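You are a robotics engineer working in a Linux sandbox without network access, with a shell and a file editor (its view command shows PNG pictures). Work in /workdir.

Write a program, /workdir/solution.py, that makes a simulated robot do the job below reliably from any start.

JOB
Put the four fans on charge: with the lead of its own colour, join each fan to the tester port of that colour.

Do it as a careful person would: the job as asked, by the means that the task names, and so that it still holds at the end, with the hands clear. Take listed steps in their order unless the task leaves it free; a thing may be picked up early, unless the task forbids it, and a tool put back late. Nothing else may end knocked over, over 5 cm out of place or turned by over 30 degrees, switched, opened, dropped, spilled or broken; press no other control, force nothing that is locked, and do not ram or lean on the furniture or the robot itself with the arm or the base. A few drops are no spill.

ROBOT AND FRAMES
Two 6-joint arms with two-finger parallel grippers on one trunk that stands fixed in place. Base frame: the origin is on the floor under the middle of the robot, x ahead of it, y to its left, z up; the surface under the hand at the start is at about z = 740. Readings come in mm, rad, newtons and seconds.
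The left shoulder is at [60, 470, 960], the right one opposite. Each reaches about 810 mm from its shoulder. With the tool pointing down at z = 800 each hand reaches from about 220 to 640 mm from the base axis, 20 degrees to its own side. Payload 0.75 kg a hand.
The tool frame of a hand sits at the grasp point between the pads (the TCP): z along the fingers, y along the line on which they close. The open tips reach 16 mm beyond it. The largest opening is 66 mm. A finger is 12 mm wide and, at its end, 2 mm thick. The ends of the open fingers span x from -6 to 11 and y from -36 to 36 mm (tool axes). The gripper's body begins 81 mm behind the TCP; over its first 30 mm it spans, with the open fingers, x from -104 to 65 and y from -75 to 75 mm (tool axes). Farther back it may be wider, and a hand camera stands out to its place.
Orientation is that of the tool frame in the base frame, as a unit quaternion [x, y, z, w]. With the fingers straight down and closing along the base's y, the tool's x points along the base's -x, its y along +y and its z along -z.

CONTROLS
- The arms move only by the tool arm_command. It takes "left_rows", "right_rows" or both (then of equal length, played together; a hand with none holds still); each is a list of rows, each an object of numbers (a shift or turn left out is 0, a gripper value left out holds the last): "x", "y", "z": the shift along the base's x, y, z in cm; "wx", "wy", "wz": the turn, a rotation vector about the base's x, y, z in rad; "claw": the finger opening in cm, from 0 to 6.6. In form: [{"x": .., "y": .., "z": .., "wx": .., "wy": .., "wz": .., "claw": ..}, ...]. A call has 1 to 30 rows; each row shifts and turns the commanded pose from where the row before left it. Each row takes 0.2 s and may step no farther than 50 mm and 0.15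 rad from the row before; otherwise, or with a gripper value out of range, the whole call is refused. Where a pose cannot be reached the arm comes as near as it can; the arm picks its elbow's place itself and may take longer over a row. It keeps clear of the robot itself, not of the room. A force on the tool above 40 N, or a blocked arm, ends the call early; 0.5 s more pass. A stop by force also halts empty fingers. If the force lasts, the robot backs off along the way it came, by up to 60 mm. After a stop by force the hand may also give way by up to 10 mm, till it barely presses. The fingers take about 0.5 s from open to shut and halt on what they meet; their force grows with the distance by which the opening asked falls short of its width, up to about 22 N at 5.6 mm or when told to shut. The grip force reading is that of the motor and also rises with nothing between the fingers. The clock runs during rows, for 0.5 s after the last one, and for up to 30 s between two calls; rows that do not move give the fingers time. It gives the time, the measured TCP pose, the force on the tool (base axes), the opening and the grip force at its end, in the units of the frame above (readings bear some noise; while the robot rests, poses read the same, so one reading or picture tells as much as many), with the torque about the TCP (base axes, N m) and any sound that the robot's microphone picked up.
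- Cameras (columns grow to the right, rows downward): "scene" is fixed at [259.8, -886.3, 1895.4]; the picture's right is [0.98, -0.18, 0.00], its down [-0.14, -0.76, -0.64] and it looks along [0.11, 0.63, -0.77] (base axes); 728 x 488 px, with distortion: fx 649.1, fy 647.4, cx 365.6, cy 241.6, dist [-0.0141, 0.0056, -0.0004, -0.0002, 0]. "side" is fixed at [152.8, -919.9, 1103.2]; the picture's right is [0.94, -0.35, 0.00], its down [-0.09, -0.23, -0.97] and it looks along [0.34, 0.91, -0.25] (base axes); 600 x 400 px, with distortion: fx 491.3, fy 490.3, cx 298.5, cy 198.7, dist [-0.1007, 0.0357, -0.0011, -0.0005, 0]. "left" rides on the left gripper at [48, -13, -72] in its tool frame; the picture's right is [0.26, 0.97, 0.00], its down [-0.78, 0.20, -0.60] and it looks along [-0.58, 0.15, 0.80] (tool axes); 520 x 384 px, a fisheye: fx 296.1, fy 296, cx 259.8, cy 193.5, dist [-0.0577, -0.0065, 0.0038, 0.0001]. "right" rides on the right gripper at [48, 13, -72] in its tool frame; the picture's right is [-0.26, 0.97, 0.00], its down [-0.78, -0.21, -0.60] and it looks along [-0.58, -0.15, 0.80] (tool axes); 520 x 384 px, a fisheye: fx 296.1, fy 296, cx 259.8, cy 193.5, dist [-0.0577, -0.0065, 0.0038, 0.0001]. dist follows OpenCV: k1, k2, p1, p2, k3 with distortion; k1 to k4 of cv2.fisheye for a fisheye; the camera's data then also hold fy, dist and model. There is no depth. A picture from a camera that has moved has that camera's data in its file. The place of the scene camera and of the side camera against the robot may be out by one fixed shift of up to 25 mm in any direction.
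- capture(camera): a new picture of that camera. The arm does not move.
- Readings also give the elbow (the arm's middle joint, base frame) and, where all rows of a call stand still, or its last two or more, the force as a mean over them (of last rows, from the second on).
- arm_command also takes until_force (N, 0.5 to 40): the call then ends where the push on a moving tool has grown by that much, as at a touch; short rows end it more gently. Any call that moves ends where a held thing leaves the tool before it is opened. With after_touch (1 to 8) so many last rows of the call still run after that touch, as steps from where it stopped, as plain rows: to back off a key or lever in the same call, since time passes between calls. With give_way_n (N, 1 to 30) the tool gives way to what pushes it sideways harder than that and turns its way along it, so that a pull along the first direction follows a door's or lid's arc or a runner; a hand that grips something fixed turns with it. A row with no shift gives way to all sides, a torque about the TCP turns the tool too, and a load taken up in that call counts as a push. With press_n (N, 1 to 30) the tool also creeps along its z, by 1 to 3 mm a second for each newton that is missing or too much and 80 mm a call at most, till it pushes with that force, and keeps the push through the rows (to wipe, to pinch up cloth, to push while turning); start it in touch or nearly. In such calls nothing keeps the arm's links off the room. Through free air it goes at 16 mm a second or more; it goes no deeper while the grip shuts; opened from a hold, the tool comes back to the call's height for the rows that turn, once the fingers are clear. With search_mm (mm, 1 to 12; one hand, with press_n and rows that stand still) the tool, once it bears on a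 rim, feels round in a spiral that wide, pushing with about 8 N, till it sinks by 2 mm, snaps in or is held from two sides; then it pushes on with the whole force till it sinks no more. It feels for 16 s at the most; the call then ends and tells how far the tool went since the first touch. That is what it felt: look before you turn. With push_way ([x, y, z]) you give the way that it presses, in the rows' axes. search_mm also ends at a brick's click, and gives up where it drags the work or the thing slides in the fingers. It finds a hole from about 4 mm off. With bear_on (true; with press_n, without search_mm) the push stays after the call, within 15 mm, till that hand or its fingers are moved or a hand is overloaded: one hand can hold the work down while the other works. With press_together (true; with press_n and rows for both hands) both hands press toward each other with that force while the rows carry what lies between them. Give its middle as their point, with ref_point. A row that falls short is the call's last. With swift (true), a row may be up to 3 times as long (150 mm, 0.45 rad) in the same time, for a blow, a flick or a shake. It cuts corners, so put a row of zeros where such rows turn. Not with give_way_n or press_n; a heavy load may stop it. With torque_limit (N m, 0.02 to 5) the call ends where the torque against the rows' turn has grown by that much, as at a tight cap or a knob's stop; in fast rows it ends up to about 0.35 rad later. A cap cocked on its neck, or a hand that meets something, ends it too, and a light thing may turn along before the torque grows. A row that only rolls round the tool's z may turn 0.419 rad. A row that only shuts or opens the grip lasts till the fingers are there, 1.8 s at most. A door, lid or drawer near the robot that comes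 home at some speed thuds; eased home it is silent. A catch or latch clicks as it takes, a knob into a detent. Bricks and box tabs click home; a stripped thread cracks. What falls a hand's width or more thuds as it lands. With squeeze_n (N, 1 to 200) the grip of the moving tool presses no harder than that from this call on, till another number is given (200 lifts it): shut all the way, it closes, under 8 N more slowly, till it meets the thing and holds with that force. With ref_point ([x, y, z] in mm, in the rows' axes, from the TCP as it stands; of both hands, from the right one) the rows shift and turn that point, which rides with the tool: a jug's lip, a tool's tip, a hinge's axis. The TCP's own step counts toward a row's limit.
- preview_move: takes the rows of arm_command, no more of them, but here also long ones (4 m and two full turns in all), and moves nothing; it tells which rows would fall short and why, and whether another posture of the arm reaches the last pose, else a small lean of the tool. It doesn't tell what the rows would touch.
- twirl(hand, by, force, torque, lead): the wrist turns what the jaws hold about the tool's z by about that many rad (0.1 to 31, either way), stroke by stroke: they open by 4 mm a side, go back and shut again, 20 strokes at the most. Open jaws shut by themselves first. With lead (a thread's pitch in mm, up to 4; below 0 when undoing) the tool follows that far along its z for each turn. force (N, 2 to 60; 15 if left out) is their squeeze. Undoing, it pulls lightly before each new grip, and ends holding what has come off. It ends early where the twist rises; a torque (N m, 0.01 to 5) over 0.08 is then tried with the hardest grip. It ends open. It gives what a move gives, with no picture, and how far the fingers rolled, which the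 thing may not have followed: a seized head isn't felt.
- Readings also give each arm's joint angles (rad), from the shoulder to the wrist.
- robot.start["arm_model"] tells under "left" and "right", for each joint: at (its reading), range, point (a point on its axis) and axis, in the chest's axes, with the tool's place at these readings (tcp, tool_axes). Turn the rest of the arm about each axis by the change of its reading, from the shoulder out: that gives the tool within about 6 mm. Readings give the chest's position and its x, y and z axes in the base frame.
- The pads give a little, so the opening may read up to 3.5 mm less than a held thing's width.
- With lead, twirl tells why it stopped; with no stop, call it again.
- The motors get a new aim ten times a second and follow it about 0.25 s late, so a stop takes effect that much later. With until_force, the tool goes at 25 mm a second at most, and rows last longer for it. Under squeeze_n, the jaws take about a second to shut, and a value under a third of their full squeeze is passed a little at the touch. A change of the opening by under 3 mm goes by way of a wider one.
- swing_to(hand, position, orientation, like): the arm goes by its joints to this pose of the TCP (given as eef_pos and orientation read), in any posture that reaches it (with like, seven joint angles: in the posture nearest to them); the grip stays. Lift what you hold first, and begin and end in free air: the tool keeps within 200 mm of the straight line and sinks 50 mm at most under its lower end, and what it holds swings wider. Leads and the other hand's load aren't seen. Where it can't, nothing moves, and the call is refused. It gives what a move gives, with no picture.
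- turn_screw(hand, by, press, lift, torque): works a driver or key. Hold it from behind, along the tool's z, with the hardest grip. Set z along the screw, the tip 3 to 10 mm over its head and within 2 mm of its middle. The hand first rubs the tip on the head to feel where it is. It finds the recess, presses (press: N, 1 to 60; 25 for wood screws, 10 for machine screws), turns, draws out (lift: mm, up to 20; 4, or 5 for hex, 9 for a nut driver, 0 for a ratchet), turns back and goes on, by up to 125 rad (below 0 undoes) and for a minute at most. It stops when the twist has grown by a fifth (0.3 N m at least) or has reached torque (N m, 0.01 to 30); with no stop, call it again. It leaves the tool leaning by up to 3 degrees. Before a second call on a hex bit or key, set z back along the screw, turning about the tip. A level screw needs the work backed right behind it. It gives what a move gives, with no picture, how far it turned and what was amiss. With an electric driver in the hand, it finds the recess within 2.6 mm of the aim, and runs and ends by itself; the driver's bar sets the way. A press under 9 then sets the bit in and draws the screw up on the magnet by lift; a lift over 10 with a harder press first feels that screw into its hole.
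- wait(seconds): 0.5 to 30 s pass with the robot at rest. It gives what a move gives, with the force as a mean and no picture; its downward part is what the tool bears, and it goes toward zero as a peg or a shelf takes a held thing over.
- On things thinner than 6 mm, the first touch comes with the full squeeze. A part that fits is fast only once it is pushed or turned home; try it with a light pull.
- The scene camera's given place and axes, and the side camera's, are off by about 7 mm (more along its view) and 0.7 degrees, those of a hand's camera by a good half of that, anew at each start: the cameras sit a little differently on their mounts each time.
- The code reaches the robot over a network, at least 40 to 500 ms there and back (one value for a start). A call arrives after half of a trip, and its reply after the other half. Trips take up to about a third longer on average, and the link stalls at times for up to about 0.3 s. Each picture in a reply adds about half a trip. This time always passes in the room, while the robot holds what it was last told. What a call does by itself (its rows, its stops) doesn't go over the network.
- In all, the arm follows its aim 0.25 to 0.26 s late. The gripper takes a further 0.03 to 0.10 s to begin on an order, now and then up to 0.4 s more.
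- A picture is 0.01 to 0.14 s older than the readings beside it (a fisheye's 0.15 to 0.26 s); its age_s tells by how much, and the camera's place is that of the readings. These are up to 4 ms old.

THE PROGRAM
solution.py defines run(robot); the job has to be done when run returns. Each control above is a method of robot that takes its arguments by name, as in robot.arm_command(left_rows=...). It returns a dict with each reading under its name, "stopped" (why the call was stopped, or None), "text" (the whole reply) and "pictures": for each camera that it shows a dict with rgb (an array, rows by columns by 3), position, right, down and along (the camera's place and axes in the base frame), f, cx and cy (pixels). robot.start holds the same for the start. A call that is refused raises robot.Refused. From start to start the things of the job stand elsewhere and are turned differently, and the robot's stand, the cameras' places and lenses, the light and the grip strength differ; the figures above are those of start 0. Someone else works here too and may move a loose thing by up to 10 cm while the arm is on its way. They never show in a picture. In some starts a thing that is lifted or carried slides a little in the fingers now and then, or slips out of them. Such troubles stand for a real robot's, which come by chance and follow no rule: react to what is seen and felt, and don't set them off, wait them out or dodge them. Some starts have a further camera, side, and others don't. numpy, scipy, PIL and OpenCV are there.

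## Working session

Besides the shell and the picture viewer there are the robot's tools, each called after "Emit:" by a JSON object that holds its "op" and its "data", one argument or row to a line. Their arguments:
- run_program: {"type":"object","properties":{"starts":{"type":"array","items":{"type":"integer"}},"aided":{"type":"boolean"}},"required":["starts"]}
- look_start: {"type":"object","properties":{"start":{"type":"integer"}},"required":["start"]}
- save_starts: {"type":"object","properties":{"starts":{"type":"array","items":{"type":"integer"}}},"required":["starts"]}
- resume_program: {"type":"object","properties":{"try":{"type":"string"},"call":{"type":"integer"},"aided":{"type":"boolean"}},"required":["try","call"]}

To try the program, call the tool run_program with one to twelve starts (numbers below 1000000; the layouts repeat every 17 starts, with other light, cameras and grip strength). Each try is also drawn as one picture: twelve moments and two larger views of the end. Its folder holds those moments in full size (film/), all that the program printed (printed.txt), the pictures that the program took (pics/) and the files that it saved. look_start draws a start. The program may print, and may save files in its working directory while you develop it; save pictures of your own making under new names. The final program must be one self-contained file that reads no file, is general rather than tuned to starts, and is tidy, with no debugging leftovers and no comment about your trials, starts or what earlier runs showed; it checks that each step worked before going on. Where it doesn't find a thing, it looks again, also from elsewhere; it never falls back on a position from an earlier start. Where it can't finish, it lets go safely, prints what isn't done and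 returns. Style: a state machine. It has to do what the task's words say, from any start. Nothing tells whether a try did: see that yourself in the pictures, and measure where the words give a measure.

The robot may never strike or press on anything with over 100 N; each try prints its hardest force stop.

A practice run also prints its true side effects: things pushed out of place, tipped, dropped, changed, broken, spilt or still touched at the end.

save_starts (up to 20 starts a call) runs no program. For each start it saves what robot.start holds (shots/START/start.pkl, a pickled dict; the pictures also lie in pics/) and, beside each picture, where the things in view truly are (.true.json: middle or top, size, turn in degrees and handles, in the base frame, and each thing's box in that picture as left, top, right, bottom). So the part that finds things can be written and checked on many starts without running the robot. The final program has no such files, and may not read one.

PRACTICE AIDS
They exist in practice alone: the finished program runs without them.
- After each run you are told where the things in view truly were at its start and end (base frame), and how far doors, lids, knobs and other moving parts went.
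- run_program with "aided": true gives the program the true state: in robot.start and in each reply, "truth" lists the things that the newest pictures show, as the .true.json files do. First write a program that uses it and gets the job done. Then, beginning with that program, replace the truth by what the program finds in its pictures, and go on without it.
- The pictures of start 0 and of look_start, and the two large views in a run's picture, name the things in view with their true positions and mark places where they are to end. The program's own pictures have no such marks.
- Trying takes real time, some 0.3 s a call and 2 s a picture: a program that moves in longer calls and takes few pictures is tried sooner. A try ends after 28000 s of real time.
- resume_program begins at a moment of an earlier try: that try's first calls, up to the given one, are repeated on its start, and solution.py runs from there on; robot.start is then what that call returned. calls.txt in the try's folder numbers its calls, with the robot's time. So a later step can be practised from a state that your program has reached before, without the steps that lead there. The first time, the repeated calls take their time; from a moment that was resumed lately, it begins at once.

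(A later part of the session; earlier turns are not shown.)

```bash
cd /workdir && cat src/c_models.py src/d_arm.py
```

```text
# ---------------------------------------------------------------- models of the things

def finger_edges(opening):
    edges = Edges()
    for side in (1, -1):
        front, back, heel, outer, root = np.array([
            (8.45, 0.08, 16.0), (-1.25, -0.12, 15.6), (-11.7, 2.71, -14.0), (8.45, 1.58, 16.0), (14.55, 14.13, -14.0),
        ]) * (1, side, 1) + side * opening / 2 * Y
        edges.line(0.9 * front + 0.1 * back, 0.1 * front + 0.9 * back, Z - side * Y, DARK, 6)
        edges.line(0.9 * back + 0.1 * heel, heel, -X - side * Y, DARK, 12)
        edges.line(0.9 * outer + 0.1 * root, 0.2 * outer + 0.8 * root, X + side * Y + Z, DARK, 12)
    return edges.done()


def finger_solids(opening):
    tip = [(8.45, 0, 16), (8.45, 1.5, 16), (-1.25, -0.2, 15.6), (-1.25, 1.5, 15.6)]
    middle = [(14.6, 2.7, -14), (14.6, 14.1, -14), (-11.7, 2.6, -14), (-11.7, 14.1, -14)]
    knuckle = [(18, 4.5, -32), (18, 27, -32), (-18, 4.3, -32), (-18, 27, -32)]
    root = [(20, 5, -40), (20, 42, -40), (20, 5, -65), (20, 42, -65), (-28, 6, -60), (-28, 42, -60)]
    return [np.array(part) * (1, side, 1) + side * opening / 2 * Y
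            for side in (1, -1) for part in (tip + middle, middle + knuckle, knuckle + root)]


def ring(middle, radius, count=16):
    angles = np.arange(count) * 2 * np.pi / count
    return middle + radius * (np.cos(angles)[:, None] * Y + np.sin(angles)[:, None] * Z)


def bench_solids():
    """The tester, in short pieces since the lens bends long edges, the holders and the fans."""
    cuts = np.linspace(-TESTER_HALF, TESTER_HALF, 13)
    solids = [box_corners((0, TESTER_DEPTH), ys, (0, TESTER_TOP)) for ys in zip(cuts, cuts[1:])]
    for y in FAN_YS:
        solids.append(box_corners(HOLDER_XS, (y - HOLDER_HALF - 2, y + HOLDER_HALF + 2), (TESTER_TOP, HOLDER_TOP)))
        solids.append(box_corners(HANDLE_XS, (y - HANDLE_HALF, y + HANDLE_HALF), (HOLDER_TOP, HEAD_Z)))
        solids.append(np.vstack([ring(np.array([x, y, HEAD_Z]), HEAD_RADIUS + 1) for x in HEAD_XS]))
    return solids


def bench_edges(eye, port_colours, fan_colours):
    """The edges of the tester and of the fans that show from this place."""
    edges = Edges()
    if eye[0] < -20:
        for y, colour in zip(PORT_YS, port_colours):
            middle = np.array([0, y, np.mean(PLATE_ZS)])
            edges.rectangle(middle, PLATE_HALF, np.ptp(PLATE_ZS) / 2, CHROMA[colour], (8, 6), 4, group="plate")
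            if np.linalg.norm(middle - eye) < 190:
                edges.rectangle(np.array([0, y, PORT_Z]), *PORT_RIM, CHROMA[colour], (4, 2), 1.5, -1, "port " + colour)
    if eye[2] > TESTER_TOP + 40:
        for x, outward in zip(LABEL_XS, (-X, X)):
            edges.line((x, -80, TESTER_TOP), (x, 80, TESTER_TOP), outward, LIGHT, 14, group="label")
    for y, colour in zip(FAN_YS, fan_colours):
        if colour is None:
            continue
        wood, paint = CHROMA["yellow"], CHROMA[colour]
        if eye[2] > TESTER_TOP + 15:
            edges.line((HOLDER_XS[0], y - 25, TESTER_TOP), (HOLDER_XS[0], y + 25, TESTER_TOP), -Z, wood, 7, group="holder")
        for side in (1, -1):
            aside = side * (eye[1] - y)
            if abs(aside - HOLDER_HALF) > 3:
                foot = np.array([HOLDER_XS[int(aside > HOLDER_HALF)], y + side * HOLDER_HALF, TESTER_TOP])
                edges.line(foot + 3 * Z, foot + 33 * Z, side * Y, wood, 5, group="holder")
            half = HANDLE_HALF - HANDLE_ROUND
            x = HANDLE_XS[1] - HANDLE_ROUND if aside > half else HANDLE_XS[0] + HANDLE_ROUND
            edges.line((x, y + side * half, 102), (x, y + side * half, 145), side * Y, paint, 6, HANDLE_ROUND, "handle")
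        socket = np.array([HANDLE_XS[0], y, SOCKET_Z])
        if np.linalg.norm(socket - eye) < 190:
            edges.rectangle(socket, *SOCKET_HOLE, LIGHT, (4, 1), 1.0, -1, "socket " + colour)
        middle = np.array([HEAD_XS[0], y, HEAD_Z])
        for point in ring(middle, HEAD_RADIUS, 20):
            outward = unit(point - middle)
            if (point - eye) @ outward > 0:
                along = 0.1 * np.cross(X, outward)
                edges.line(point - along, point + along, outward, paint, 1, group="head")
    return edges.done()


def plug_edges(shape, colour, eye, count=7):
    """The outline of a plug's body from this place in the plug's frame, but for where the sleeve covers it."""
    edges, axes = Edges(), np.eye(3)
    half = np.array(shape[:3]) / 2 - PLUG_ROUND
    facing = half + GLANCING * np.linalg.norm(eye)
    for run in range(3):
        a, b = (run + 1) % 3, (run + 2) % 3
        for sign_a, sign_b in ((1, 1), (1, -1), (-1, 1), (-1, -1)):
            if (sign_a * eye[a] > facing[a]) != (sign_b * eye[b] > facing[b]):
                outward = sign_a * axes[a] + sign_b * axes[b]
                end = 0.92 * half[run] * axes[run]
                edges.line(half * outward - end, half * outward + end, outward, CHROMA[colour],
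                           max(2, round(count * half[run] / 8)), PLUG_ROUND, "xyz"[run])
    return edges.done()


def plug_body(shape):
    half = np.array(shape[:3]) / 2 - 0.3
    return box_corners(*zip(-half, half))


def plug_sleeve(shape, length=SLEEVE_LENGTH):
    back = -shape.length / 2
    return np.vstack([ring(back * X, 3.2, 8), ring((back - length) * X, 2.2, 8)])


def plug_shell(shape):
    front = shape.length / 2
    return box_corners((front, front + shape.shell), (2 - shape.width / 2, shape.width / 2 - 2), (-2, 2))


def box_points(xs, ys, zs, pitch=11.0):
    """Points all over the surface of a box."""
    grid = np.stack(np.meshgrid(*[np.linspace(a, b, int(np.ceil((b - a) / pitch)) + 1) for a, b in (xs, ys, zs)]), -1)
    inner = np.zeros(grid.shape[:3], bool)
    inner[1:-1, 1:-1, 1:-1] = True
    return grid[~inner]


HAND_BODY = np.vstack([
    box_points((-22, 24), (-75, 75), (-112, -80)),                                            # rail
    box_points((-32, 28), (-28, 28), (-215, -112)),                                           # motors
    box_points((24, 66), (-24, 24), (-92, -62)),                                              # camera
    box_points((-75, -32), (-21, 21), (-138, -118)),                                          # bracket
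    carry(frame(turn(0.436 * Y), (-84, 0, -105)), box_points((-22, 22), (-21, 21), (-28, 0))),  # housing
])


def finger_points(opening):
    points = []
    for solid in finger_solids(opening):
        half = len(solid) // 2
        points += [share * solid[:half] + (1 - share) * solid[-half:] for share in np.linspace(0, 1, 5)]
    return np.vstack(points)


def seated_pose(kind, y):
    """Where a plug sits in the port or in the fan at this place."""
    face = (0, y, PORT_Z) if kind == "wide" else (HANDLE_XS[0], y, SOCKET_Z)
    return frame(place=face - PLUGS[kind].length / 2 * X)


def beyond(values, span):
    return np.maximum(span[0] - values, values - span[1])


def outside(*gaps):
    """The distance from a solid, given the gaps to it in directions at right angles; below 0 inside."""
    gaps = np.array(gaps)
    return np.sqrt(np.square(np.maximum(gaps, 0)).sum(0)) + np.minimum(gaps.max(0), 0)


def distance_to_bench(points):
    """How far each point lies outside the tester, the holders and the fans."""
    x, y, z = points.T
    aside = np.abs(y - np.array(FAN_YS)[:, None]).min(0)
    radius = np.hypot(aside, z - HEAD_Z)
    return np.min([outside(beyond(x, (0, TESTER_DEPTH)), np.abs(y) - TESTER_HALF, z - TESTER_TOP),
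                   outside(beyond(x, TAB_XS), np.abs(y) - TAB_END, z - TAB_TOP),
                   outside(beyond(x, HOLDER_XS), aside - HOLDER_HALF, z - HOLDER_TOP),
                   outside(beyond(x, HANDLE_XS), aside - HANDLE_HALF, z - HEAD_Z),
                   outside(beyond(x, HEAD_XS), radius - HEAD_RADIUS),
                   outside(beyond(x, KNOB_XS), radius - KNOB_RADIUS)], 0)


# ---------------------------------------------------------------- the arms

class Chain:
    """Forward and inverse kinematics of one arm, in the base frame."""

    JOINTS = [0, 1, 3, 4, 5, 6]
    MASSES = np.array([0.8, 0.79, 0.32, 0.41, 0.115, 0.85])
    MARGINS = np.array([0.3, 0.02, 0.4, 0.12, 0.1, 0.1])
    LEAST_WRIST_BEND = 0.13  # Rows cannot take the wrist through its straight position.

    def __init__(self, start, side):
        model = start["arm_model"][side]
        chest = frame(np.array(start["chest axes"]).T, start["chest position"])
        self.rest = np.array(model["at"])[self.JOINTS]
        self.limits = np.array(model["range"])[self.JOINTS] + self.MARGINS[:, None] * (1, -1)
        self.limits[4, 0] = self.LEAST_WRIST_BEND
        self.points = carry(chest, np.array(model["point"])[self.JOINTS])
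        self.axes = unit(np.array(model["axis"])[self.JOINTS] @ chest[:3, :3].T)
        u, _, v = np.linalg.svd(np.array(model["tool_axes"]).T)
        self.tool = chest @ frame(u @ v, model["tcp"])

    def forward(self, angles):
        """The tool's pose, and a point on each joint's axis and its direction."""
        pose, points, axes = np.eye(4), [], []
        for point, axis, angle in zip(self.points, self.axes, angles - self.rest):
            points.append(carry(pose, point))
            axes.append(pose[:3, :3] @ axis)
            rotation = turn(axis * angle)
            pose = pose @ frame(rotation, point - rotation @ point)
        return pose @ self.tool, np.array(points), np.array(axes)

    def pose(self, angles):
        return self.forward(angles)[0]

    def jacobian(self, angles):
        pose, points, axes = self.forward(angles)
        return np.vstack([np.cross(axes, pose[:3, 3] - points).T, axes.T])

    def weight_torques(self, angles):
        pose, points, axes = self.forward(angles)
        middles = np.vstack([0.45 * points[:5] + 0.55 * points[1:], carry(pose, (-20, 0, -90))])
        moments = [(self.MASSES[i:, None] * (middles[i:] - points[i])).sum(0) for i in range(6)]
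        return (np.cross(moments, -0.00981 * Z) * axes).sum(1)

    def _fold(self, wrist):
        """The arm's heading, the upper arm's lean and the elbow's bend that put the wrist at a place."""
        upper, fore = np.linalg.norm(self.points[[2, 4]] - self.points[[1, 2]], axis=1)
        x, y, z = wrist - self.points[1]
        bend = np.arccos(np.clip((x * x + y * y + z * z - upper ** 2 - fore ** 2) / (2 * upper * fore), -1, 1))
        lean = np.arctan2(np.hypot(x, y), z) - np.arctan2(fore * np.sin(bend), upper + fore * np.cos(bend))
        return np.array([np.arctan2(y, x) * self.axes[0, 2], lean, bend])

    def solve(self, goal):
        """The joint angles for a pose. A second pass makes up for the rounding in the arm's model."""
        angles = self._closed_form(goal)
        return angles + wrap(angles - self._closed_form(self.pose(angles)))

    def _closed_form(self, goal):
        wrist = carry(goal @ inverse(self.tool), self.points[4])
        arm = self.rest[:3] + self._fold(wrist) - self._fold(self.points[4])
        pose, _, axes = self.forward(np.r_[arm, 0, 0, 0])
        basis = np.array([axes[3], axes[4], np.cross(axes[3], axes[4])])
        m = basis @ goal[:3, :3] @ pose[:3, :3].T @ basis.T
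        twist, bend = np.arctan2(m[1, 0], -m[2, 0]), np.arccos(np.clip(m[0, 0], -1, 1))
        roll = np.arctan2(m[0, 1], m[0, 2]) * np.sign(axes[3] @ axes[5])
        return np.r_[arm, twist, bend, roll]

    def allows(self, angles):
        return bool(np.all((angles > self.limits[:, 0]) & (angles < self.limits[:, 1])))


class Calibration:
    """A Kalman filter on what lies between an arm's readings and its true pose in the bench frame."""

    SPREAD = np.r_[0.012, 0.015, 0.015, 0.04, 0.04, 0.04,      # joint offsets
                   0.002, 0.003, 0.015, 0.015,                 # sag of four joints under weight
                   1.5, 1.5, 1.5, 0.004, 0.004, 0.004,         # place of the tool on the wrist
                   25, 25, 3, 0.004, 0.004, 0.03]              # place of the bench
    SLOP = np.diag(np.square([0.4, 0.4, 0.4, 0.0018, 0.0018, 0.0018]))

    def __init__(self, chain):
        self.chain = chain
        self.reset(np.array([0, 0, TABLE_Z]))

    def reset(self, bench_place):
        self.bench = frame(place=-np.asarray(bench_place, float))
        self.state = np.zeros(len(self.SPREAD))
        self.covariance = np.diag(self.SPREAD ** 2)

    def _bending(self, angles, state):
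        return state[:6] + np.r_[0, state[6:10], 0] * self.chain.weight_torques(angles)

    def _ends(self, state):
        """The base's true pose in the bench frame, and the tool's on the wrist."""
        return nudged(np.eye(4), state[16:]) @ self.bench, nudged(np.eye(4), state[10:16])

    def true_pose(self, angles, read_pose=None, state=None):
        state = self.state if state is None else state
        base, tool = self._ends(state)
        pose = self.chain.pose(angles + self._bending(angles, state))
        if read_pose is not None:
            pose = pose @ inverse(self.chain.pose(angles)) @ read_pose
        return base @ pose @ tool

    def angles_for(self, goal):
        """The joint readings at which the tool truly has this pose."""
        base, tool = self._ends(self.state)
        bent = self.chain.solve(inverse(base) @ goal @ inverse(tool))
        return bent - self._bending(bent - self.state[:6], self.state)

    def predict(self, angles, read_pose, mount):
        """A camera's true pose and how it depends on the state."""
        pose = self.true_pose(angles, read_pose) @ mount
        columns = [step_to(self.true_pose(angles, read_pose, self.state + probe) @ mount, pose) / probe.sum()
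                   for probe in np.diag(0.01 * self.SPREAD)]
        return pose, np.array(columns).T

    def update(self, jacobian, information, pull):
        blur = np.linalg.inv(np.eye(6) + information @ self.SLOP)
        self.covariance = np.linalg.inv(np.linalg.inv(self.covariance) + jacobian.T @ blur @ information @ jacobian)
        self.state = self.state + self.covariance @ jacobian.T @ blur @ pull


class Arm:
    """Moves one arm to true poses in the bench frame, making up for its soft and sticky joints."""

    FRICTION = np.array([0.002, 0.020, 0.006, 0.002, 0.004, 0.005])
    DROOP = np.array([0.0, -0.002, -0.015, 0.01, 0.005, 0.0])
    STIFFNESS = np.array([135.0, 265.0, 250.0, 85.0, 200.0, 60.0])

    def __init__(self, robot, side):
        self.robot, self.side = robot, side
        self.sign = 1 if side == "left" else -1
        self.chain = Chain(robot.start, side)
        self.calibration = Calibration(self.chain)
        self.note(robot.start)
        self.command = self.read_pose
        self.droop = self.DROOP.copy()
        self.usual_lag = np.zeros(3)
        self.slop = np.eye(4)
        picture = robot.start["pictures"].get(side) or robot.capture(camera=side)["pictures"][side]
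        self.white = white_of(picture["rgb"])
        self.read_mount = inverse(self.read_pose) @ View(picture, self.white).read_pose
        self.mount = self.read_mount

    def note(self, reply):
        side = self.side
        self.reply = reply
        self.read_pose = frame(Rotation.from_quat(reply[side + "_orientation"]).as_matrix(), reply[side + "_eef_pos"])
        self.angles = self.chain.solve(self.read_pose)
        self.opening = reply[side + "_width"]
        self.force = np.array(reply[side + "_ft_force"])

    @property
    def pose(self):
        return self.calibration.true_pose(self.angles, self.read_pose) @ self.slop

    @property
    def tip(self):
        return carry(self.pose, TIP)

    @property
    def aim(self):
        return self.chain.solve(self.command)

    @property
    def lag(self):
        return self.command[:3, 3] - self.read_pose[:3, 3]

    def angles_for(self, goal):
        return self.calibration.angles_for(goal @ inverse(self.slop))

    def posture_for(self, goal):
        """The joint angles for a pose, or None if it is out of reach."""
        angles = self.angles_for(goal)
        return angles if self.chain.allows(angles) else None

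    def jacobian(self, point):
        """How a point of the tool and the tool's axes follow the joints."""
        jacobian = self.chain.jacobian(self.angles)
        jacobian[:3] += np.cross(jacobian[3:].T, self.read_pose[:3, :3] @ point).T
        return np.kron(np.eye(2), (self.pose @ inverse(self.read_pose))[:3, :3]) @ jacobian

    def rows_by(self, step, stride):
        """Rows that nudge the command by a step, in whole tenths of a mm, no farther than the stride at a time."""
        count = int(max(1, np.ceil(np.linalg.norm(step[:3]) / stride), np.ceil(np.linalg.norm(step[3:]) / 0.13)))
        shifts = np.diff(np.round(np.linspace(np.zeros(3), step[:3], count + 1), 1), axis=0)
        self.command = nudged(self.command, np.r_[shifts.sum(0), step[3:]])
        return [dict(zip(("x", "y", "z", "wx", "wy", "wz"), map(float, np.r_[shift / 10, step[3:] / count])))
                for shift in shifts]

    def rows_to(self, aim, stride):
        return self.rows_by(step_to(self.chain.pose(aim), self.command), stride)

    def rows_along(self, shift, stride):
        return self.rows_by(np.r_[(self.read_pose @ inverse(self.pose))[:3, :3] @ shift, 0, 0, 0], stride)

    def play(self, rows, opening=None, rest=0):
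        """Run the rows; tells whether the arm went all the way."""
        rows = rows + [{"x": 0.0} for _ in range(rest)]
        if opening is not None:
            rows[0]["claw"] = float(opening) / 10
        for first in range(0, len(rows), 30):
            self.note(self.robot.arm_command(**{self.side + "_rows": rows[first:first + 30]}))
            if self.reply["stopped"]:
                self.command = self.read_pose
                return False
            if "out of reach" in self.reply["text"]:
                self.command = self.chain.pose(self.angles + self.droop)
                return False
        return True

    def follow(self, path, opening=None, stride=40.0, rest=0):
        """Go through sets of joint angles, all joints moving evenly, so that the wrist bends as planned."""
        rows, aim, angles = [], self.aim, self.angles
        for target in path:
            lag = self.FRICTION * np.clip((target - angles) / 0.004, -1, 1)
            end = target + self.droop + lag
            step = step_to(self.chain.pose(end), self.chain.pose(aim))
            count = int(max(1.1 * np.linalg.norm(step[:3]) / stride, np.linalg.norm(step[3:]) / 0.115,
                            np.abs(end - aim).max() / 0.13)) + 1
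            rows += [{"x": 0.0}] if rows else []
            for between in np.linspace(aim, end, count + 1)[1:]:
                rows += self.rows_to(between, 48)
            aim, angles = end, target
        done = self.play(rows, opening, rest)
        if done:
            self.learn_droop(angles, 0.6 * (np.abs(lag) >= self.FRICTION))
        return done

    def move(self, *goals, **options):
        """A short move, which is left undone if it would take a joint past its limit."""
        path = [self.angles_for(goal) for goal in goals]
        if np.abs(np.diff([self.angles] + path, axis=0)).max() > np.pi:
            return False
        return self.follow(np.clip(path, *(self.chain.limits + (-0.05, 0.02)).T), **options)

    def learn_droop(self, wanted, gain):
        miss = wanted - self.angles
        if wanted[4] > 0.25 and np.abs(miss).max() < 0.06:
            self.droop += gain * miss

    def run_up(self, goal, offset):
        """Come to the goal slowly from an offset, so that each joint has taken up its friction on the way."""
        end = self.angles_for(goal)
        start = self.angles_for(shifted(goal, offset))
        lag = self.droop + self.FRICTION * np.clip((end - start) / 0.006, -1, 1)
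        ramp = step_to(self.chain.pose(end), self.chain.pose(start)) * (1, 1, 1, 0, 0, 0)
        rows = self.rows_by(step_to(nudged(self.chain.pose(end + lag), -ramp), self.command), 30) + [{"x": 0.0}]
        done = self.play(rows + self.rows_by(ramp, 3))
        if done:
            self.learn_droop(end, 1.0)
        self.usual_lag = self.lag
        return done

    def creep(self, point, place, stride=3.0):
        """Carry on from a run-up till a point of the tool is at a place. A turn would make the wrist jump."""
        done = self.play(self.rows_along(place - carry(self.pose, point) + self.usual_lag - self.lag, stride))
        self.usual_lag = 0.55 * self.usual_lag + 0.45 * self.lag
        return done

    def push(self, point, shift, force):
        """Shift a point of the tool, and strain the joints so that it pushes with so much more force."""
        jacobian = self.jacobian(point)
        change = np.linalg.solve(jacobian, np.r_[shift, 0, 0, 0]) + jacobian[:3].T @ force / 1000 / self.STIFFNESS
        return self.play(self.rows_to(self.aim + change, 1.5))

    def relax(self):
        """Take the strain out of the joints, so that the hand stays put when it lets go."""
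        self.play(self.rows_to(self.angles + self.droop, 4))

    def grip(self, opening, rest=2):
        self.play([], opening, rest)

    def look(self):
        view = View(self.robot.capture(camera=self.side)["pictures"][self.side], self.white)
        view.read_tool = view.read_pose @ inverse(self.read_mount)
        view.pose = self.calibration.true_pose(self.angles, view.read_tool) @ self.slop @ self.mount
        view.usable &= 1 - view.hull_mask(finger_solids(self.opening), self.mount, margin=3)
        return view
```

```bash
cd /workdir && cat src/e_plan.py src/f_find.py src/g_skills.py
```

```text
# ---------------------------------------------------------------- planning

LEAN = np.radians(32)
FOREARM_RADIUS = 36.0

Grip = namedtuple("Grip", "pose hover opening cost")


class Room:
    """What an arm has to keep clear of, and ways round it."""

    def __init__(self, stand_edge):
        self.stand_edge = stand_edge
        self.seated = {}

    def distance(self, points):
        x, y, z = points.T
        gaps = [distance_to_bench(points), outside(x - self.stand_edge, z - STAND_TOP + TABLE_Z)]
        for pose in self.seated.values():
            px, py, pz = pose[:3, 3]
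            gaps.append(outside(beyond(x - px, (-40, 14)), np.abs(y - py) - 8, np.abs(z - pz) - 5))
        return np.min(gaps, 0)

    def clearance(self, arm, angles, opening, load=None):
        """The gap between the room and the hand, the forearm and what is held. The fingers may touch the table."""
        pose = arm.calibration.true_pose(angles)
        body = carry(pose, HAND_BODY)
        elbow, wrist = carry(arm.calibration.bench, arm.chain.forward(angles)[1][[2, 4]])
        points = [body, carry(pose, finger_points(opening))]
        if load is not None:
            points.append(carry(pose, load))
        return min(self.distance(np.vstack(points)).min(), body[:, 2].min(),
                   self.distance(np.linspace(elbow, wrist, 15)).min() - FOREARM_RADIUS)

    def leg_cost(self, arm, ends, opening, load, height, least):
        """The length of a move by the joints, with more for going low or close by things; infinite if blocked."""
        first, last = (arm.calibration.true_pose(angles) for angles in ends)
        length = np.linalg.norm(step_to(last, first) * (1, 1, 1, 90, 90, 90)) + 30 * abs(ends[1][3] - ends[0][3])
        count = int(length / 18) + 1
        cost = 30.0
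        for angles in np.linspace(*ends, 2 * count + 1)[1::2]:
            gap = self.clearance(arm, angles, opening, load)
            tip = carry(arm.calibration.true_pose(angles), TIP)
            if gap < least or tip[2] < min(25, carry(first, TIP)[2] - 2):
                return np.inf
            trails_over_bench = load is not None and self.distance(tip[None] * (1, 1, 0) + 20 * Z)[0] < 25
            cost += length / count * (1 + max(0, 35 - gap) / 8 + 2 * (tip[2] < height - 20) + 6 * trails_over_bench)
        return cost

    def route(self, arm, goal, opening, height, load=None):
        """Sets of joint angles that take the arm to a pose with its fingertips at about this height, or None."""
        end = arm.posture_for(goal)
        if end is None:
            return None
        nodes = [arm.angles, end]
        for pose in (arm.pose, goal):
            tip = carry(pose, TIP)
            raised = shifted(pose, max(0, height - tip[2]) * Z)
            outward = np.sign(tip[1]) * Y
            stops = [raised, shifted(raised, 130 * outward), shifted(pose, 130 * outward + 30 * Z),
                     shifted(raised, -70 * X), shifted(pose, -70 * X), shifted(pose, -70 * pose[:3, 2]),
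                     shifted(pose, (-80, 0, height) + 290 * outward - tip)]
            stops += [hand_pose((x, 0, z) + 340 * outward, 0, 0.3) for x in (-70, 90) for z in (height, 280)]
            nodes += [angles for angles in map(arm.posture_for, stops) if angles is not None]
        gaps = [self.clearance(arm, angles, opening, load) for angles in nodes]
        least = min(12, gaps[0] - 2, gaps[1] - 2)
        nodes = [angles for angles, gap in zip(nodes, gaps) if gap >= least]
        poses = [arm.calibration.true_pose(angles) for angles in nodes]
        costs = np.array([[30 + np.linalg.norm(step_to(a, b) * (1, 1, 1, 90, 90, 90)) for a in poses] for b in poses])
        checked = set()
        while True:
            total, before = dijkstra(costs, indices=0, return_predecessors=True)
            if np.isinf(total[1]):
                return None
            order = [1]
            while order[0] != 0:
                order.insert(0, before[order[0]])
            legs = [leg for leg in zip(order, order[1:]) if leg not in checked]
            if not legs:
                return [nodes[i] for i in order[1:]]
            for a, b in legs:
                costs[a, b] = self.leg_cost(arm, (nodes[a], nodes[b]), opening, load, height, least)
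                checked.add((a, b))

    def check_grip(self, arm, pose, opening, cost):
        """A grip with the fingers at this pose, if the arm has room for it and for coming down to it."""
        hover = shifted(pose, 30 * Z - 8 * pose[:3, 2])
        postures = [arm.posture_for(pose), arm.posture_for(hover)]
        if postures[0] is None or postures[1] is None:
            return None
        gap = min(self.clearance(arm, angles, opening) for angles in postures)
        return Grip(pose, hover, opening, cost + max(0, 16 - gap) / 8) if gap > 4 else None

    def plugging_grip(self, arm, plug_pose, opening):
        """A grip from behind, leaning so far that the hand clears the fans' heads when it plugs in."""
        grips = [self.check_grip(arm, hand_pose(plug_pose[:3, 3] * (1, 1, 0), yaw_of(plug_pose), LEAN + more),
                                 opening, 5 * abs(more)) for more in (0, 0.08, -0.04)]
        return min(filter(None, grips), key=lambda grip: grip.cost, default=None)

    def any_grip(self, arm, plug_pose, opening):
        """The most upright grip across a plug or a cable that the arm has room for."""
        choices = product((0, np.pi), (0, 0.25, -0.25), (0.2, 0.55, -0.2, -0.5), (0, 0.2, -0.2, 0.38, -0.38))
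        costs = {(flip, skew, lean, roll): 0.15 * flip + 2 * abs(skew) + 0.5 * abs(lean - 0.3) + 3 * abs(roll)
                 for flip, skew, lean, roll in choices}
        best = None
        for flip, skew, lean, roll in sorted(costs, key=costs.get):
            cost = costs[flip, skew, lean, roll]
            if best and cost >= best.cost:
                break
            pose = hand_pose((0, 0, 0), yaw_of(plug_pose) + flip + skew, lean, roll)
            tips = carry(pose, box_corners((-1.25, TIP[0]), (-opening / 2, opening / 2), TIP[2:]))
            middle = tips.mean(0) if lean < 0.3 else np.zeros(3)
            pose = shifted(pose, np.r_[plug_pose[:2, 3] - middle[:2], -tips[:, 2].min()])
            grip = self.check_grip(arm, pose, opening, cost)
            if grip and (best is None or grip.cost < best.cost):
                best = grip
        return best


# ---------------------------------------------------------------- finding things

def spread(*deviations):
    return np.diag(np.square(deviations))


def find_mount(shots, mount):
    """The camera's true pose on the hand, from pictures of the fingers at known openings."""
    grid = np.stack(np.meshgrid(*[np.arange(-13, 13.1)] * 3), -1).reshape(-1, 3)
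    score = 0
    for view, opening in shots:
        edges = finger_edges(opening)
        normals = edges.outline(view, mount)[1]
        pixels = view.project(edges.point - grid[:, None], mount)
        light = np.log(cv2.GaussianBlur(view.image.mean(2), (0, 0), 1) + 0.05)
        score = score + (sample(light, pixels + 3 * normals) - sample(light, pixels - 3 * normals)).sum(1)
    mount, covariance = shifted(mount, grid[score.argmax()]), spread(3, 3, 3, 0.005, 0.005, 0.005)
    shares = []
    for view, opening in shots:
        fit = fit_edges(view, finger_edges(opening), lambda step: nudged(mount, step), covariance,
                        (5, 3, 2, 2), np.ones_like(view.usable))
        mount = nudged(mount, fit.step)
        covariance = np.linalg.inv(np.linalg.inv(covariance) + 0.5 * fit.information)
        shares.append(fit.matched.mean())
    return mount if np.mean(shares) > 0.6 else None


def find_plates(view):
    """The middle pixel of each port's plate that shows whole: a coloured rectangle on black."""
    plates = {}
    for colour in HUES:
        for contour in cv2.findContours(view.colour_mask(colour), cv2.RETR_EXTERNAL, cv2.CHAIN_APPROX_NONE)[0]:
            if len(contour) < 40 or not sample(view.usable, contour[:, 0], smooth=False).all():
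                continue
            middle = view.on_plane(contour[:, 0].mean(0), 2, PORT_Z)
            outline = view.on_plane(contour[:, 0], 0, middle[0])
            width, height = np.ptp(outline[:, 1:], axis=0)
            fill = cv2.contourArea(outline[:, 1:].astype(np.float32)) / max(width * height, 1)
            around = sample(view.hsv, view.project(middle + 1.3 * (outline - middle)))[:, 2]
            if 26 < width < 54 and 20 < height < 48 and fill > 0.7 and np.percentile(around, 70) < 0.5:
                plates[colour] = view.project(0.5 * (outline.min(0) + outline.max(0)))
    return plates


def read_fan_colour(view, y):
    """The colour of the fan at this place, or None if it does not show clearly."""
    face = view.hull_mask([box_corners(HANDLE_XS[:1], (y - 10, y + 10), (115, HEAD_Z + 10))])
    counts = {colour: int((view.colour_mask(colour, 0.17) & face & view.usable).sum()) for colour in HUES}
    first, second = sorted(counts, key=counts.get, reverse=True)[:2]
    return first if counts[first] > 0.3 * face.sum() + 40 + 3 * counts[second] else None


Plug = namedtuple("Plug", "colour kind pose score")


def lying(place, yaw, shape):
    return frame(turn(yaw * Z), (place[0], place[1], shape.height / 2))


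def table_grid(middle, half, pitch):
    steps = np.arange(-half, half + 0.01, pitch)
    return np.stack(np.meshgrid(middle[0] + steps, middle[1] + steps, [4.5]), -1)[:, :, 0]


def plug_seeds(view, mask):
    """Places on the table where the colour lies too broad to be cable."""
    eye = view.pose[:3, 3]
    points = table_grid(eye + 0.5 * eye[2] * view.pose[:3, 2], 1.8 * eye[2], 1.0)
    flat = sample(mask, view.project(points), smooth=False)
    flat &= np.linalg.norm(points - eye, axis=-1) < 2.4 * eye[2]
    depth = cv2.GaussianBlur(cv2.distanceTransform(flat, cv2.DIST_L2, 5), (0, 0), 1.2)
    seeds = []
    while depth.max() > 4.2 and len(seeds) < 8:
        row, column = np.unravel_index(depth.argmax(), depth.shape)
        seeds.append(points[row, column])
        cv2.circle(depth, (int(column), int(row)), 11, 0, -1)
    return seeds


def rough_plug_poses(view, evidence, seed):
    """The places and headings near a seed at which a plug's outline suits the colour best."""
    shape = PLUGS["narrow"]._replace(width=14.5)
    patch = sample(evidence, view.project(table_grid(seed, 46, 1.0)))
    slant = (seed - view.pose[:3, 3])[:2] / view.pose[2, 3]
    results = []
    for yaw in np.radians(np.arange(0, 360, 10)):
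        parts = []
        for solid in (plug_body(shape), plug_sleeve(shape)):
            points = solid @ turn(yaw * Z).T
            corners = np.round((points[:, :2] + points[:, 2:] * slant + 36) * 16).astype(np.int32)
            parts.append(cv2.fillConvexPoly(np.zeros((73, 73), np.uint8), cv2.convexHull(corners), 1, shift=4))
        body, sleeve = parts
        template = np.where(body, 1, np.where(sleeve, 2, np.where(grown(body, 4) > grown(sleeve, 2), -0.7, 0)))
        scores = cv2.matchTemplate(patch, template.astype(np.float32), cv2.TM_CCORR)
        row, column = np.unravel_index(scores.argmax(), scores.shape)
        results.append((scores.max(), seed[:2] + (column - 10, row - 10), yaw))
    first = max(results, key=lambda result: result[0])
    second = max((r for r in results if abs(wrap(r[2] - first[2])) > 0.6), key=lambda result: result[0])
    return [first[1:], second[1:]]


def fit_plug(view, colour, kind, pose, covariance, reaches, mask, camera=None):
    """Fit a plug's outline to its colour, starting from a pose. The score tells how well it suits the picture."""
    shape, camera = PLUGS[kind], view.pose if camera is None else camera
    step = np.zeros(6)
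    for stage in (reaches, (2, 2)):
        local = inverse(nudged(pose, step)) @ camera
        edges = plug_edges(shape, colour, local[:3, 3])
        usable = view.usable & (1 - view.hull_mask([plug_sleeve(shape)], local, margin=2))
        fit = fit_edges(view, edges, lambda s: inverse(nudged(pose, s)) @ camera, covariance, stage, usable, step, mask)
        step = fit.step
    local = inverse(nudged(pose, step)) @ camera
    body, sleeve = (view.hull_mask([solid], local) for solid in (plug_body(shape), plug_sleeve(shape)))
    filled = [((part & mask & view.usable).sum() + 1) / ((part & view.usable).sum() + 2)
              for part in (body, sleeve > grown(body, 1))]
    outline = fit.matched.sum() / max(fit.seen.sum(), 0.6 * len(fit.seen))
    return Plug(colour, kind, nudged(pose, step), outline * filled[0] ** 2 * min(1, 0.25 + filled[1]))


def find_plugs(view, colour):
    """The plugs of this colour that lie on the table in this picture, the clearest first."""
    open_table = view.usable & (1 - view.hull_mask(bench_solids(), margin=2))
    mask = view.lead_mask(colour) & open_table
    evidence = (2.0 * mask - open_table).astype(np.float32)
    covariance = spread(3, 3, 1.2, 0.02, 0.02, 0.12)
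    found = []
    for seed in plug_seeds(view, mask):
        if any(plug.score > 0.8 and np.linalg.norm(carry(inverse(plug.pose), seed) / (20, 9, 99)) < 1 for plug in found):
            continue
        scale = view.focal[0] / np.linalg.norm(seed - view.pose[:3, 3])
        found += [fit_plug(view, colour, kind, lying(place, yaw, shape), covariance, (2 + 1.5 * scale, 2 + 0.5 * scale), mask)
                  for place, yaw in rough_plug_poses(view, evidence, seed) for kind, shape in PLUGS.items()]
    plugs = []
    for plug in sorted(found, key=lambda plug: -plug.score):
        if plug.score > 0.4 and all(np.linalg.norm(step_to(plug.pose, other.pose)[:3]) > 12 for other in plugs):
            plugs.append(plug)
    return plugs


# ---------------------------------------------------------------- the steps of the job

PARK_HEIGHT, CRUISE_HEIGHT = 290.0, 170.0

# Fingertips, heading and lean of the left hand; the right hand's are mirrored.
CALIBRATION_VIEWS = [((-110, 90, 110), 0.0, LEAN), ((-90, 200, 120), -0.44, 0.17), ((-100, 60, 150), 0.44, 0.35)]
SURVEY_VIEWS = [((-30, 320, 190), 0.0, -0.35), ((130, 360, 170), 0.0, -0.25), ((-100, 170, 190), -1.57, -0.3),
                ((190, 320, 130), -1.75, -0.17)]


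class Worker:
    """What is known about the bench, and the steps that an arm can take on it."""

    def __init__(self, robot):
        self.robot = robot
        self.arms = {side: Arm(robot, side) for side in ("left", "right")}
        self.bench_place, self.room = None, None
        self.port_colours, self.fan_colours = None, [None] * len(FAN_YS)

    def clear_start(self, arm):
        """Rise above the fans, wherever they stand, and go to the arm's own side."""
        raised = shifted(arm.pose, max(0, PARK_HEIGHT - arm.tip[2]) * Z)
        arm.move(raised, self.parking_pose(arm))

    def parking_pose(self, arm):
        return arm.calibration.bench @ hand_pose((300, arm.sign * 420, TABLE_Z + PARK_HEIGHT))

    def travel(self, arm, goal, height=CRUISE_HEIGHT, opening=None, load=None):
        """Go to a pose by a free way. Tells whether the arm got there."""
        arm.slop = np.eye(4)
        path = self.room.route(arm, goal, max(arm.opening, opening or 0), height, load)
        return path is not None and arm.follow(path, opening, stride=40 if load is None else 30, rest=1)

    def park(self, arm):
        return self.travel(arm, self.parking_pose(arm))

    def calibrate(self, arm):
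        """Find the camera on the hand and the bench in the camera, then refine both from further poses."""
        if not (any(self.measure_mount(arm) for _ in range(3)) and self.find_bench(arm)):
            return False
        for (x, y, z), yaw, lean in CALIBRATION_VIEWS:
            if self.travel(arm, hand_pose((x, arm.sign * y, z), arm.sign * yaw, lean), z):
                self.track(arm, arm.look(), (10, 6, 3, 2, 2))
        return True

    def measure_mount(self, arm):
        shots = []
        for opening in (30, 66):
            arm.grip(opening)
            shots.append((arm.look(), arm.opening))
        mount = find_mount(shots, arm.read_mount)
        if mount is not None:
            arm.mount = mount
        return mount is not None

    def find_bench(self, arm):
        """Sweep the camera along the table until all the ports have shown, and take a first bearing."""
        arm.calibration.reset(TABLE_Z * Z)
        arm.slop = np.eye(4)
        middle = 50 if self.bench_place is None else self.bench_place[1]
        places = {}
        for aside in (20, -70, 120, -160, 220, 20):
            arm.move(hand_pose((295, middle + arm.sign * aside, 160), 0, np.radians(34)), rest=1)
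            view = arm.look()
            plates = find_plates(view)
            places.update({colour: view.on_plane(pixel, 2, PORT_Z) for colour, pixel in plates.items()})
            if len(places) == len(PORT_YS):
                self.port_colours = sorted(places, key=lambda colour: -places[colour][1])
                self.bench_place = np.mean(list(places.values()), 0) * (1, 1, 0) + TABLE_Z * Z
                self.room = Room(STAND_EDGE - self.bench_place[0])
            if self.port_colours and len(plates) >= 2 and self.take_bearing(arm, view, plates):
                return True
        return False

    def take_bearing(self, arm, view, plates):
        points = np.array([(0, PORT_YS[self.port_colours.index(colour)], PORT_Z) for colour in plates])
        pixels = np.array(list(plates.values()))
        calibration = arm.calibration
        calibration.reset(self.bench_place)
        pose, jacobian = calibration.predict(arm.angles, view.read_tool, arm.mount)
        root = np.linalg.cholesky(jacobian @ calibration.covariance @ jacobian.T)
        result = least_squares(lambda u: np.r_[(view.project(points, nudged(pose, root @ u)) - pixels).ravel(), u],
                               np.zeros(6))
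        view.pose = nudged(pose, root @ result.x)
        if result.cost < 40:
            self.read_fans(view)
            if self.track(arm, view, (12, 8, 4, 2, 2), root @ result.x):
                return True
        calibration.reset(TABLE_Z * Z)
        return False

    def read_fans(self, view):
        self.fan_colours = [colour or read_fan_colour(view, y) for colour, y in zip(self.fan_colours, FAN_YS)]

    def track(self, arm, view, reaches=(5, 3, 2, 2), start=None):
        """Find the camera's true pose from the edges of the bench, and learn from it."""
        calibration = arm.calibration
        pose, jacobian = calibration.predict(arm.angles, view.read_tool, arm.mount)
        covariance = jacobian @ calibration.covariance @ jacobian.T + calibration.SLOP
        edges = bench_edges(pose[:3, 3], self.port_colours, self.fan_colours)
        fit = fit_edges(view, edges, lambda step: nudged(pose, step), covariance, reaches, view.usable, start)
        view.edges, view.fit = edges, fit
        if fit.matched.sum() < max(30, 0.55 * fit.seen.sum()):
            return False
        calibration.update(jacobian, fit.information, fit.pull)
        view.pose = nudged(pose, fit.step)
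        arm.slop = inverse(calibration.true_pose(arm.angles, view.read_tool)) @ view.pose @ inverse(arm.mount)
        self.read_fans(view)
        return True
```

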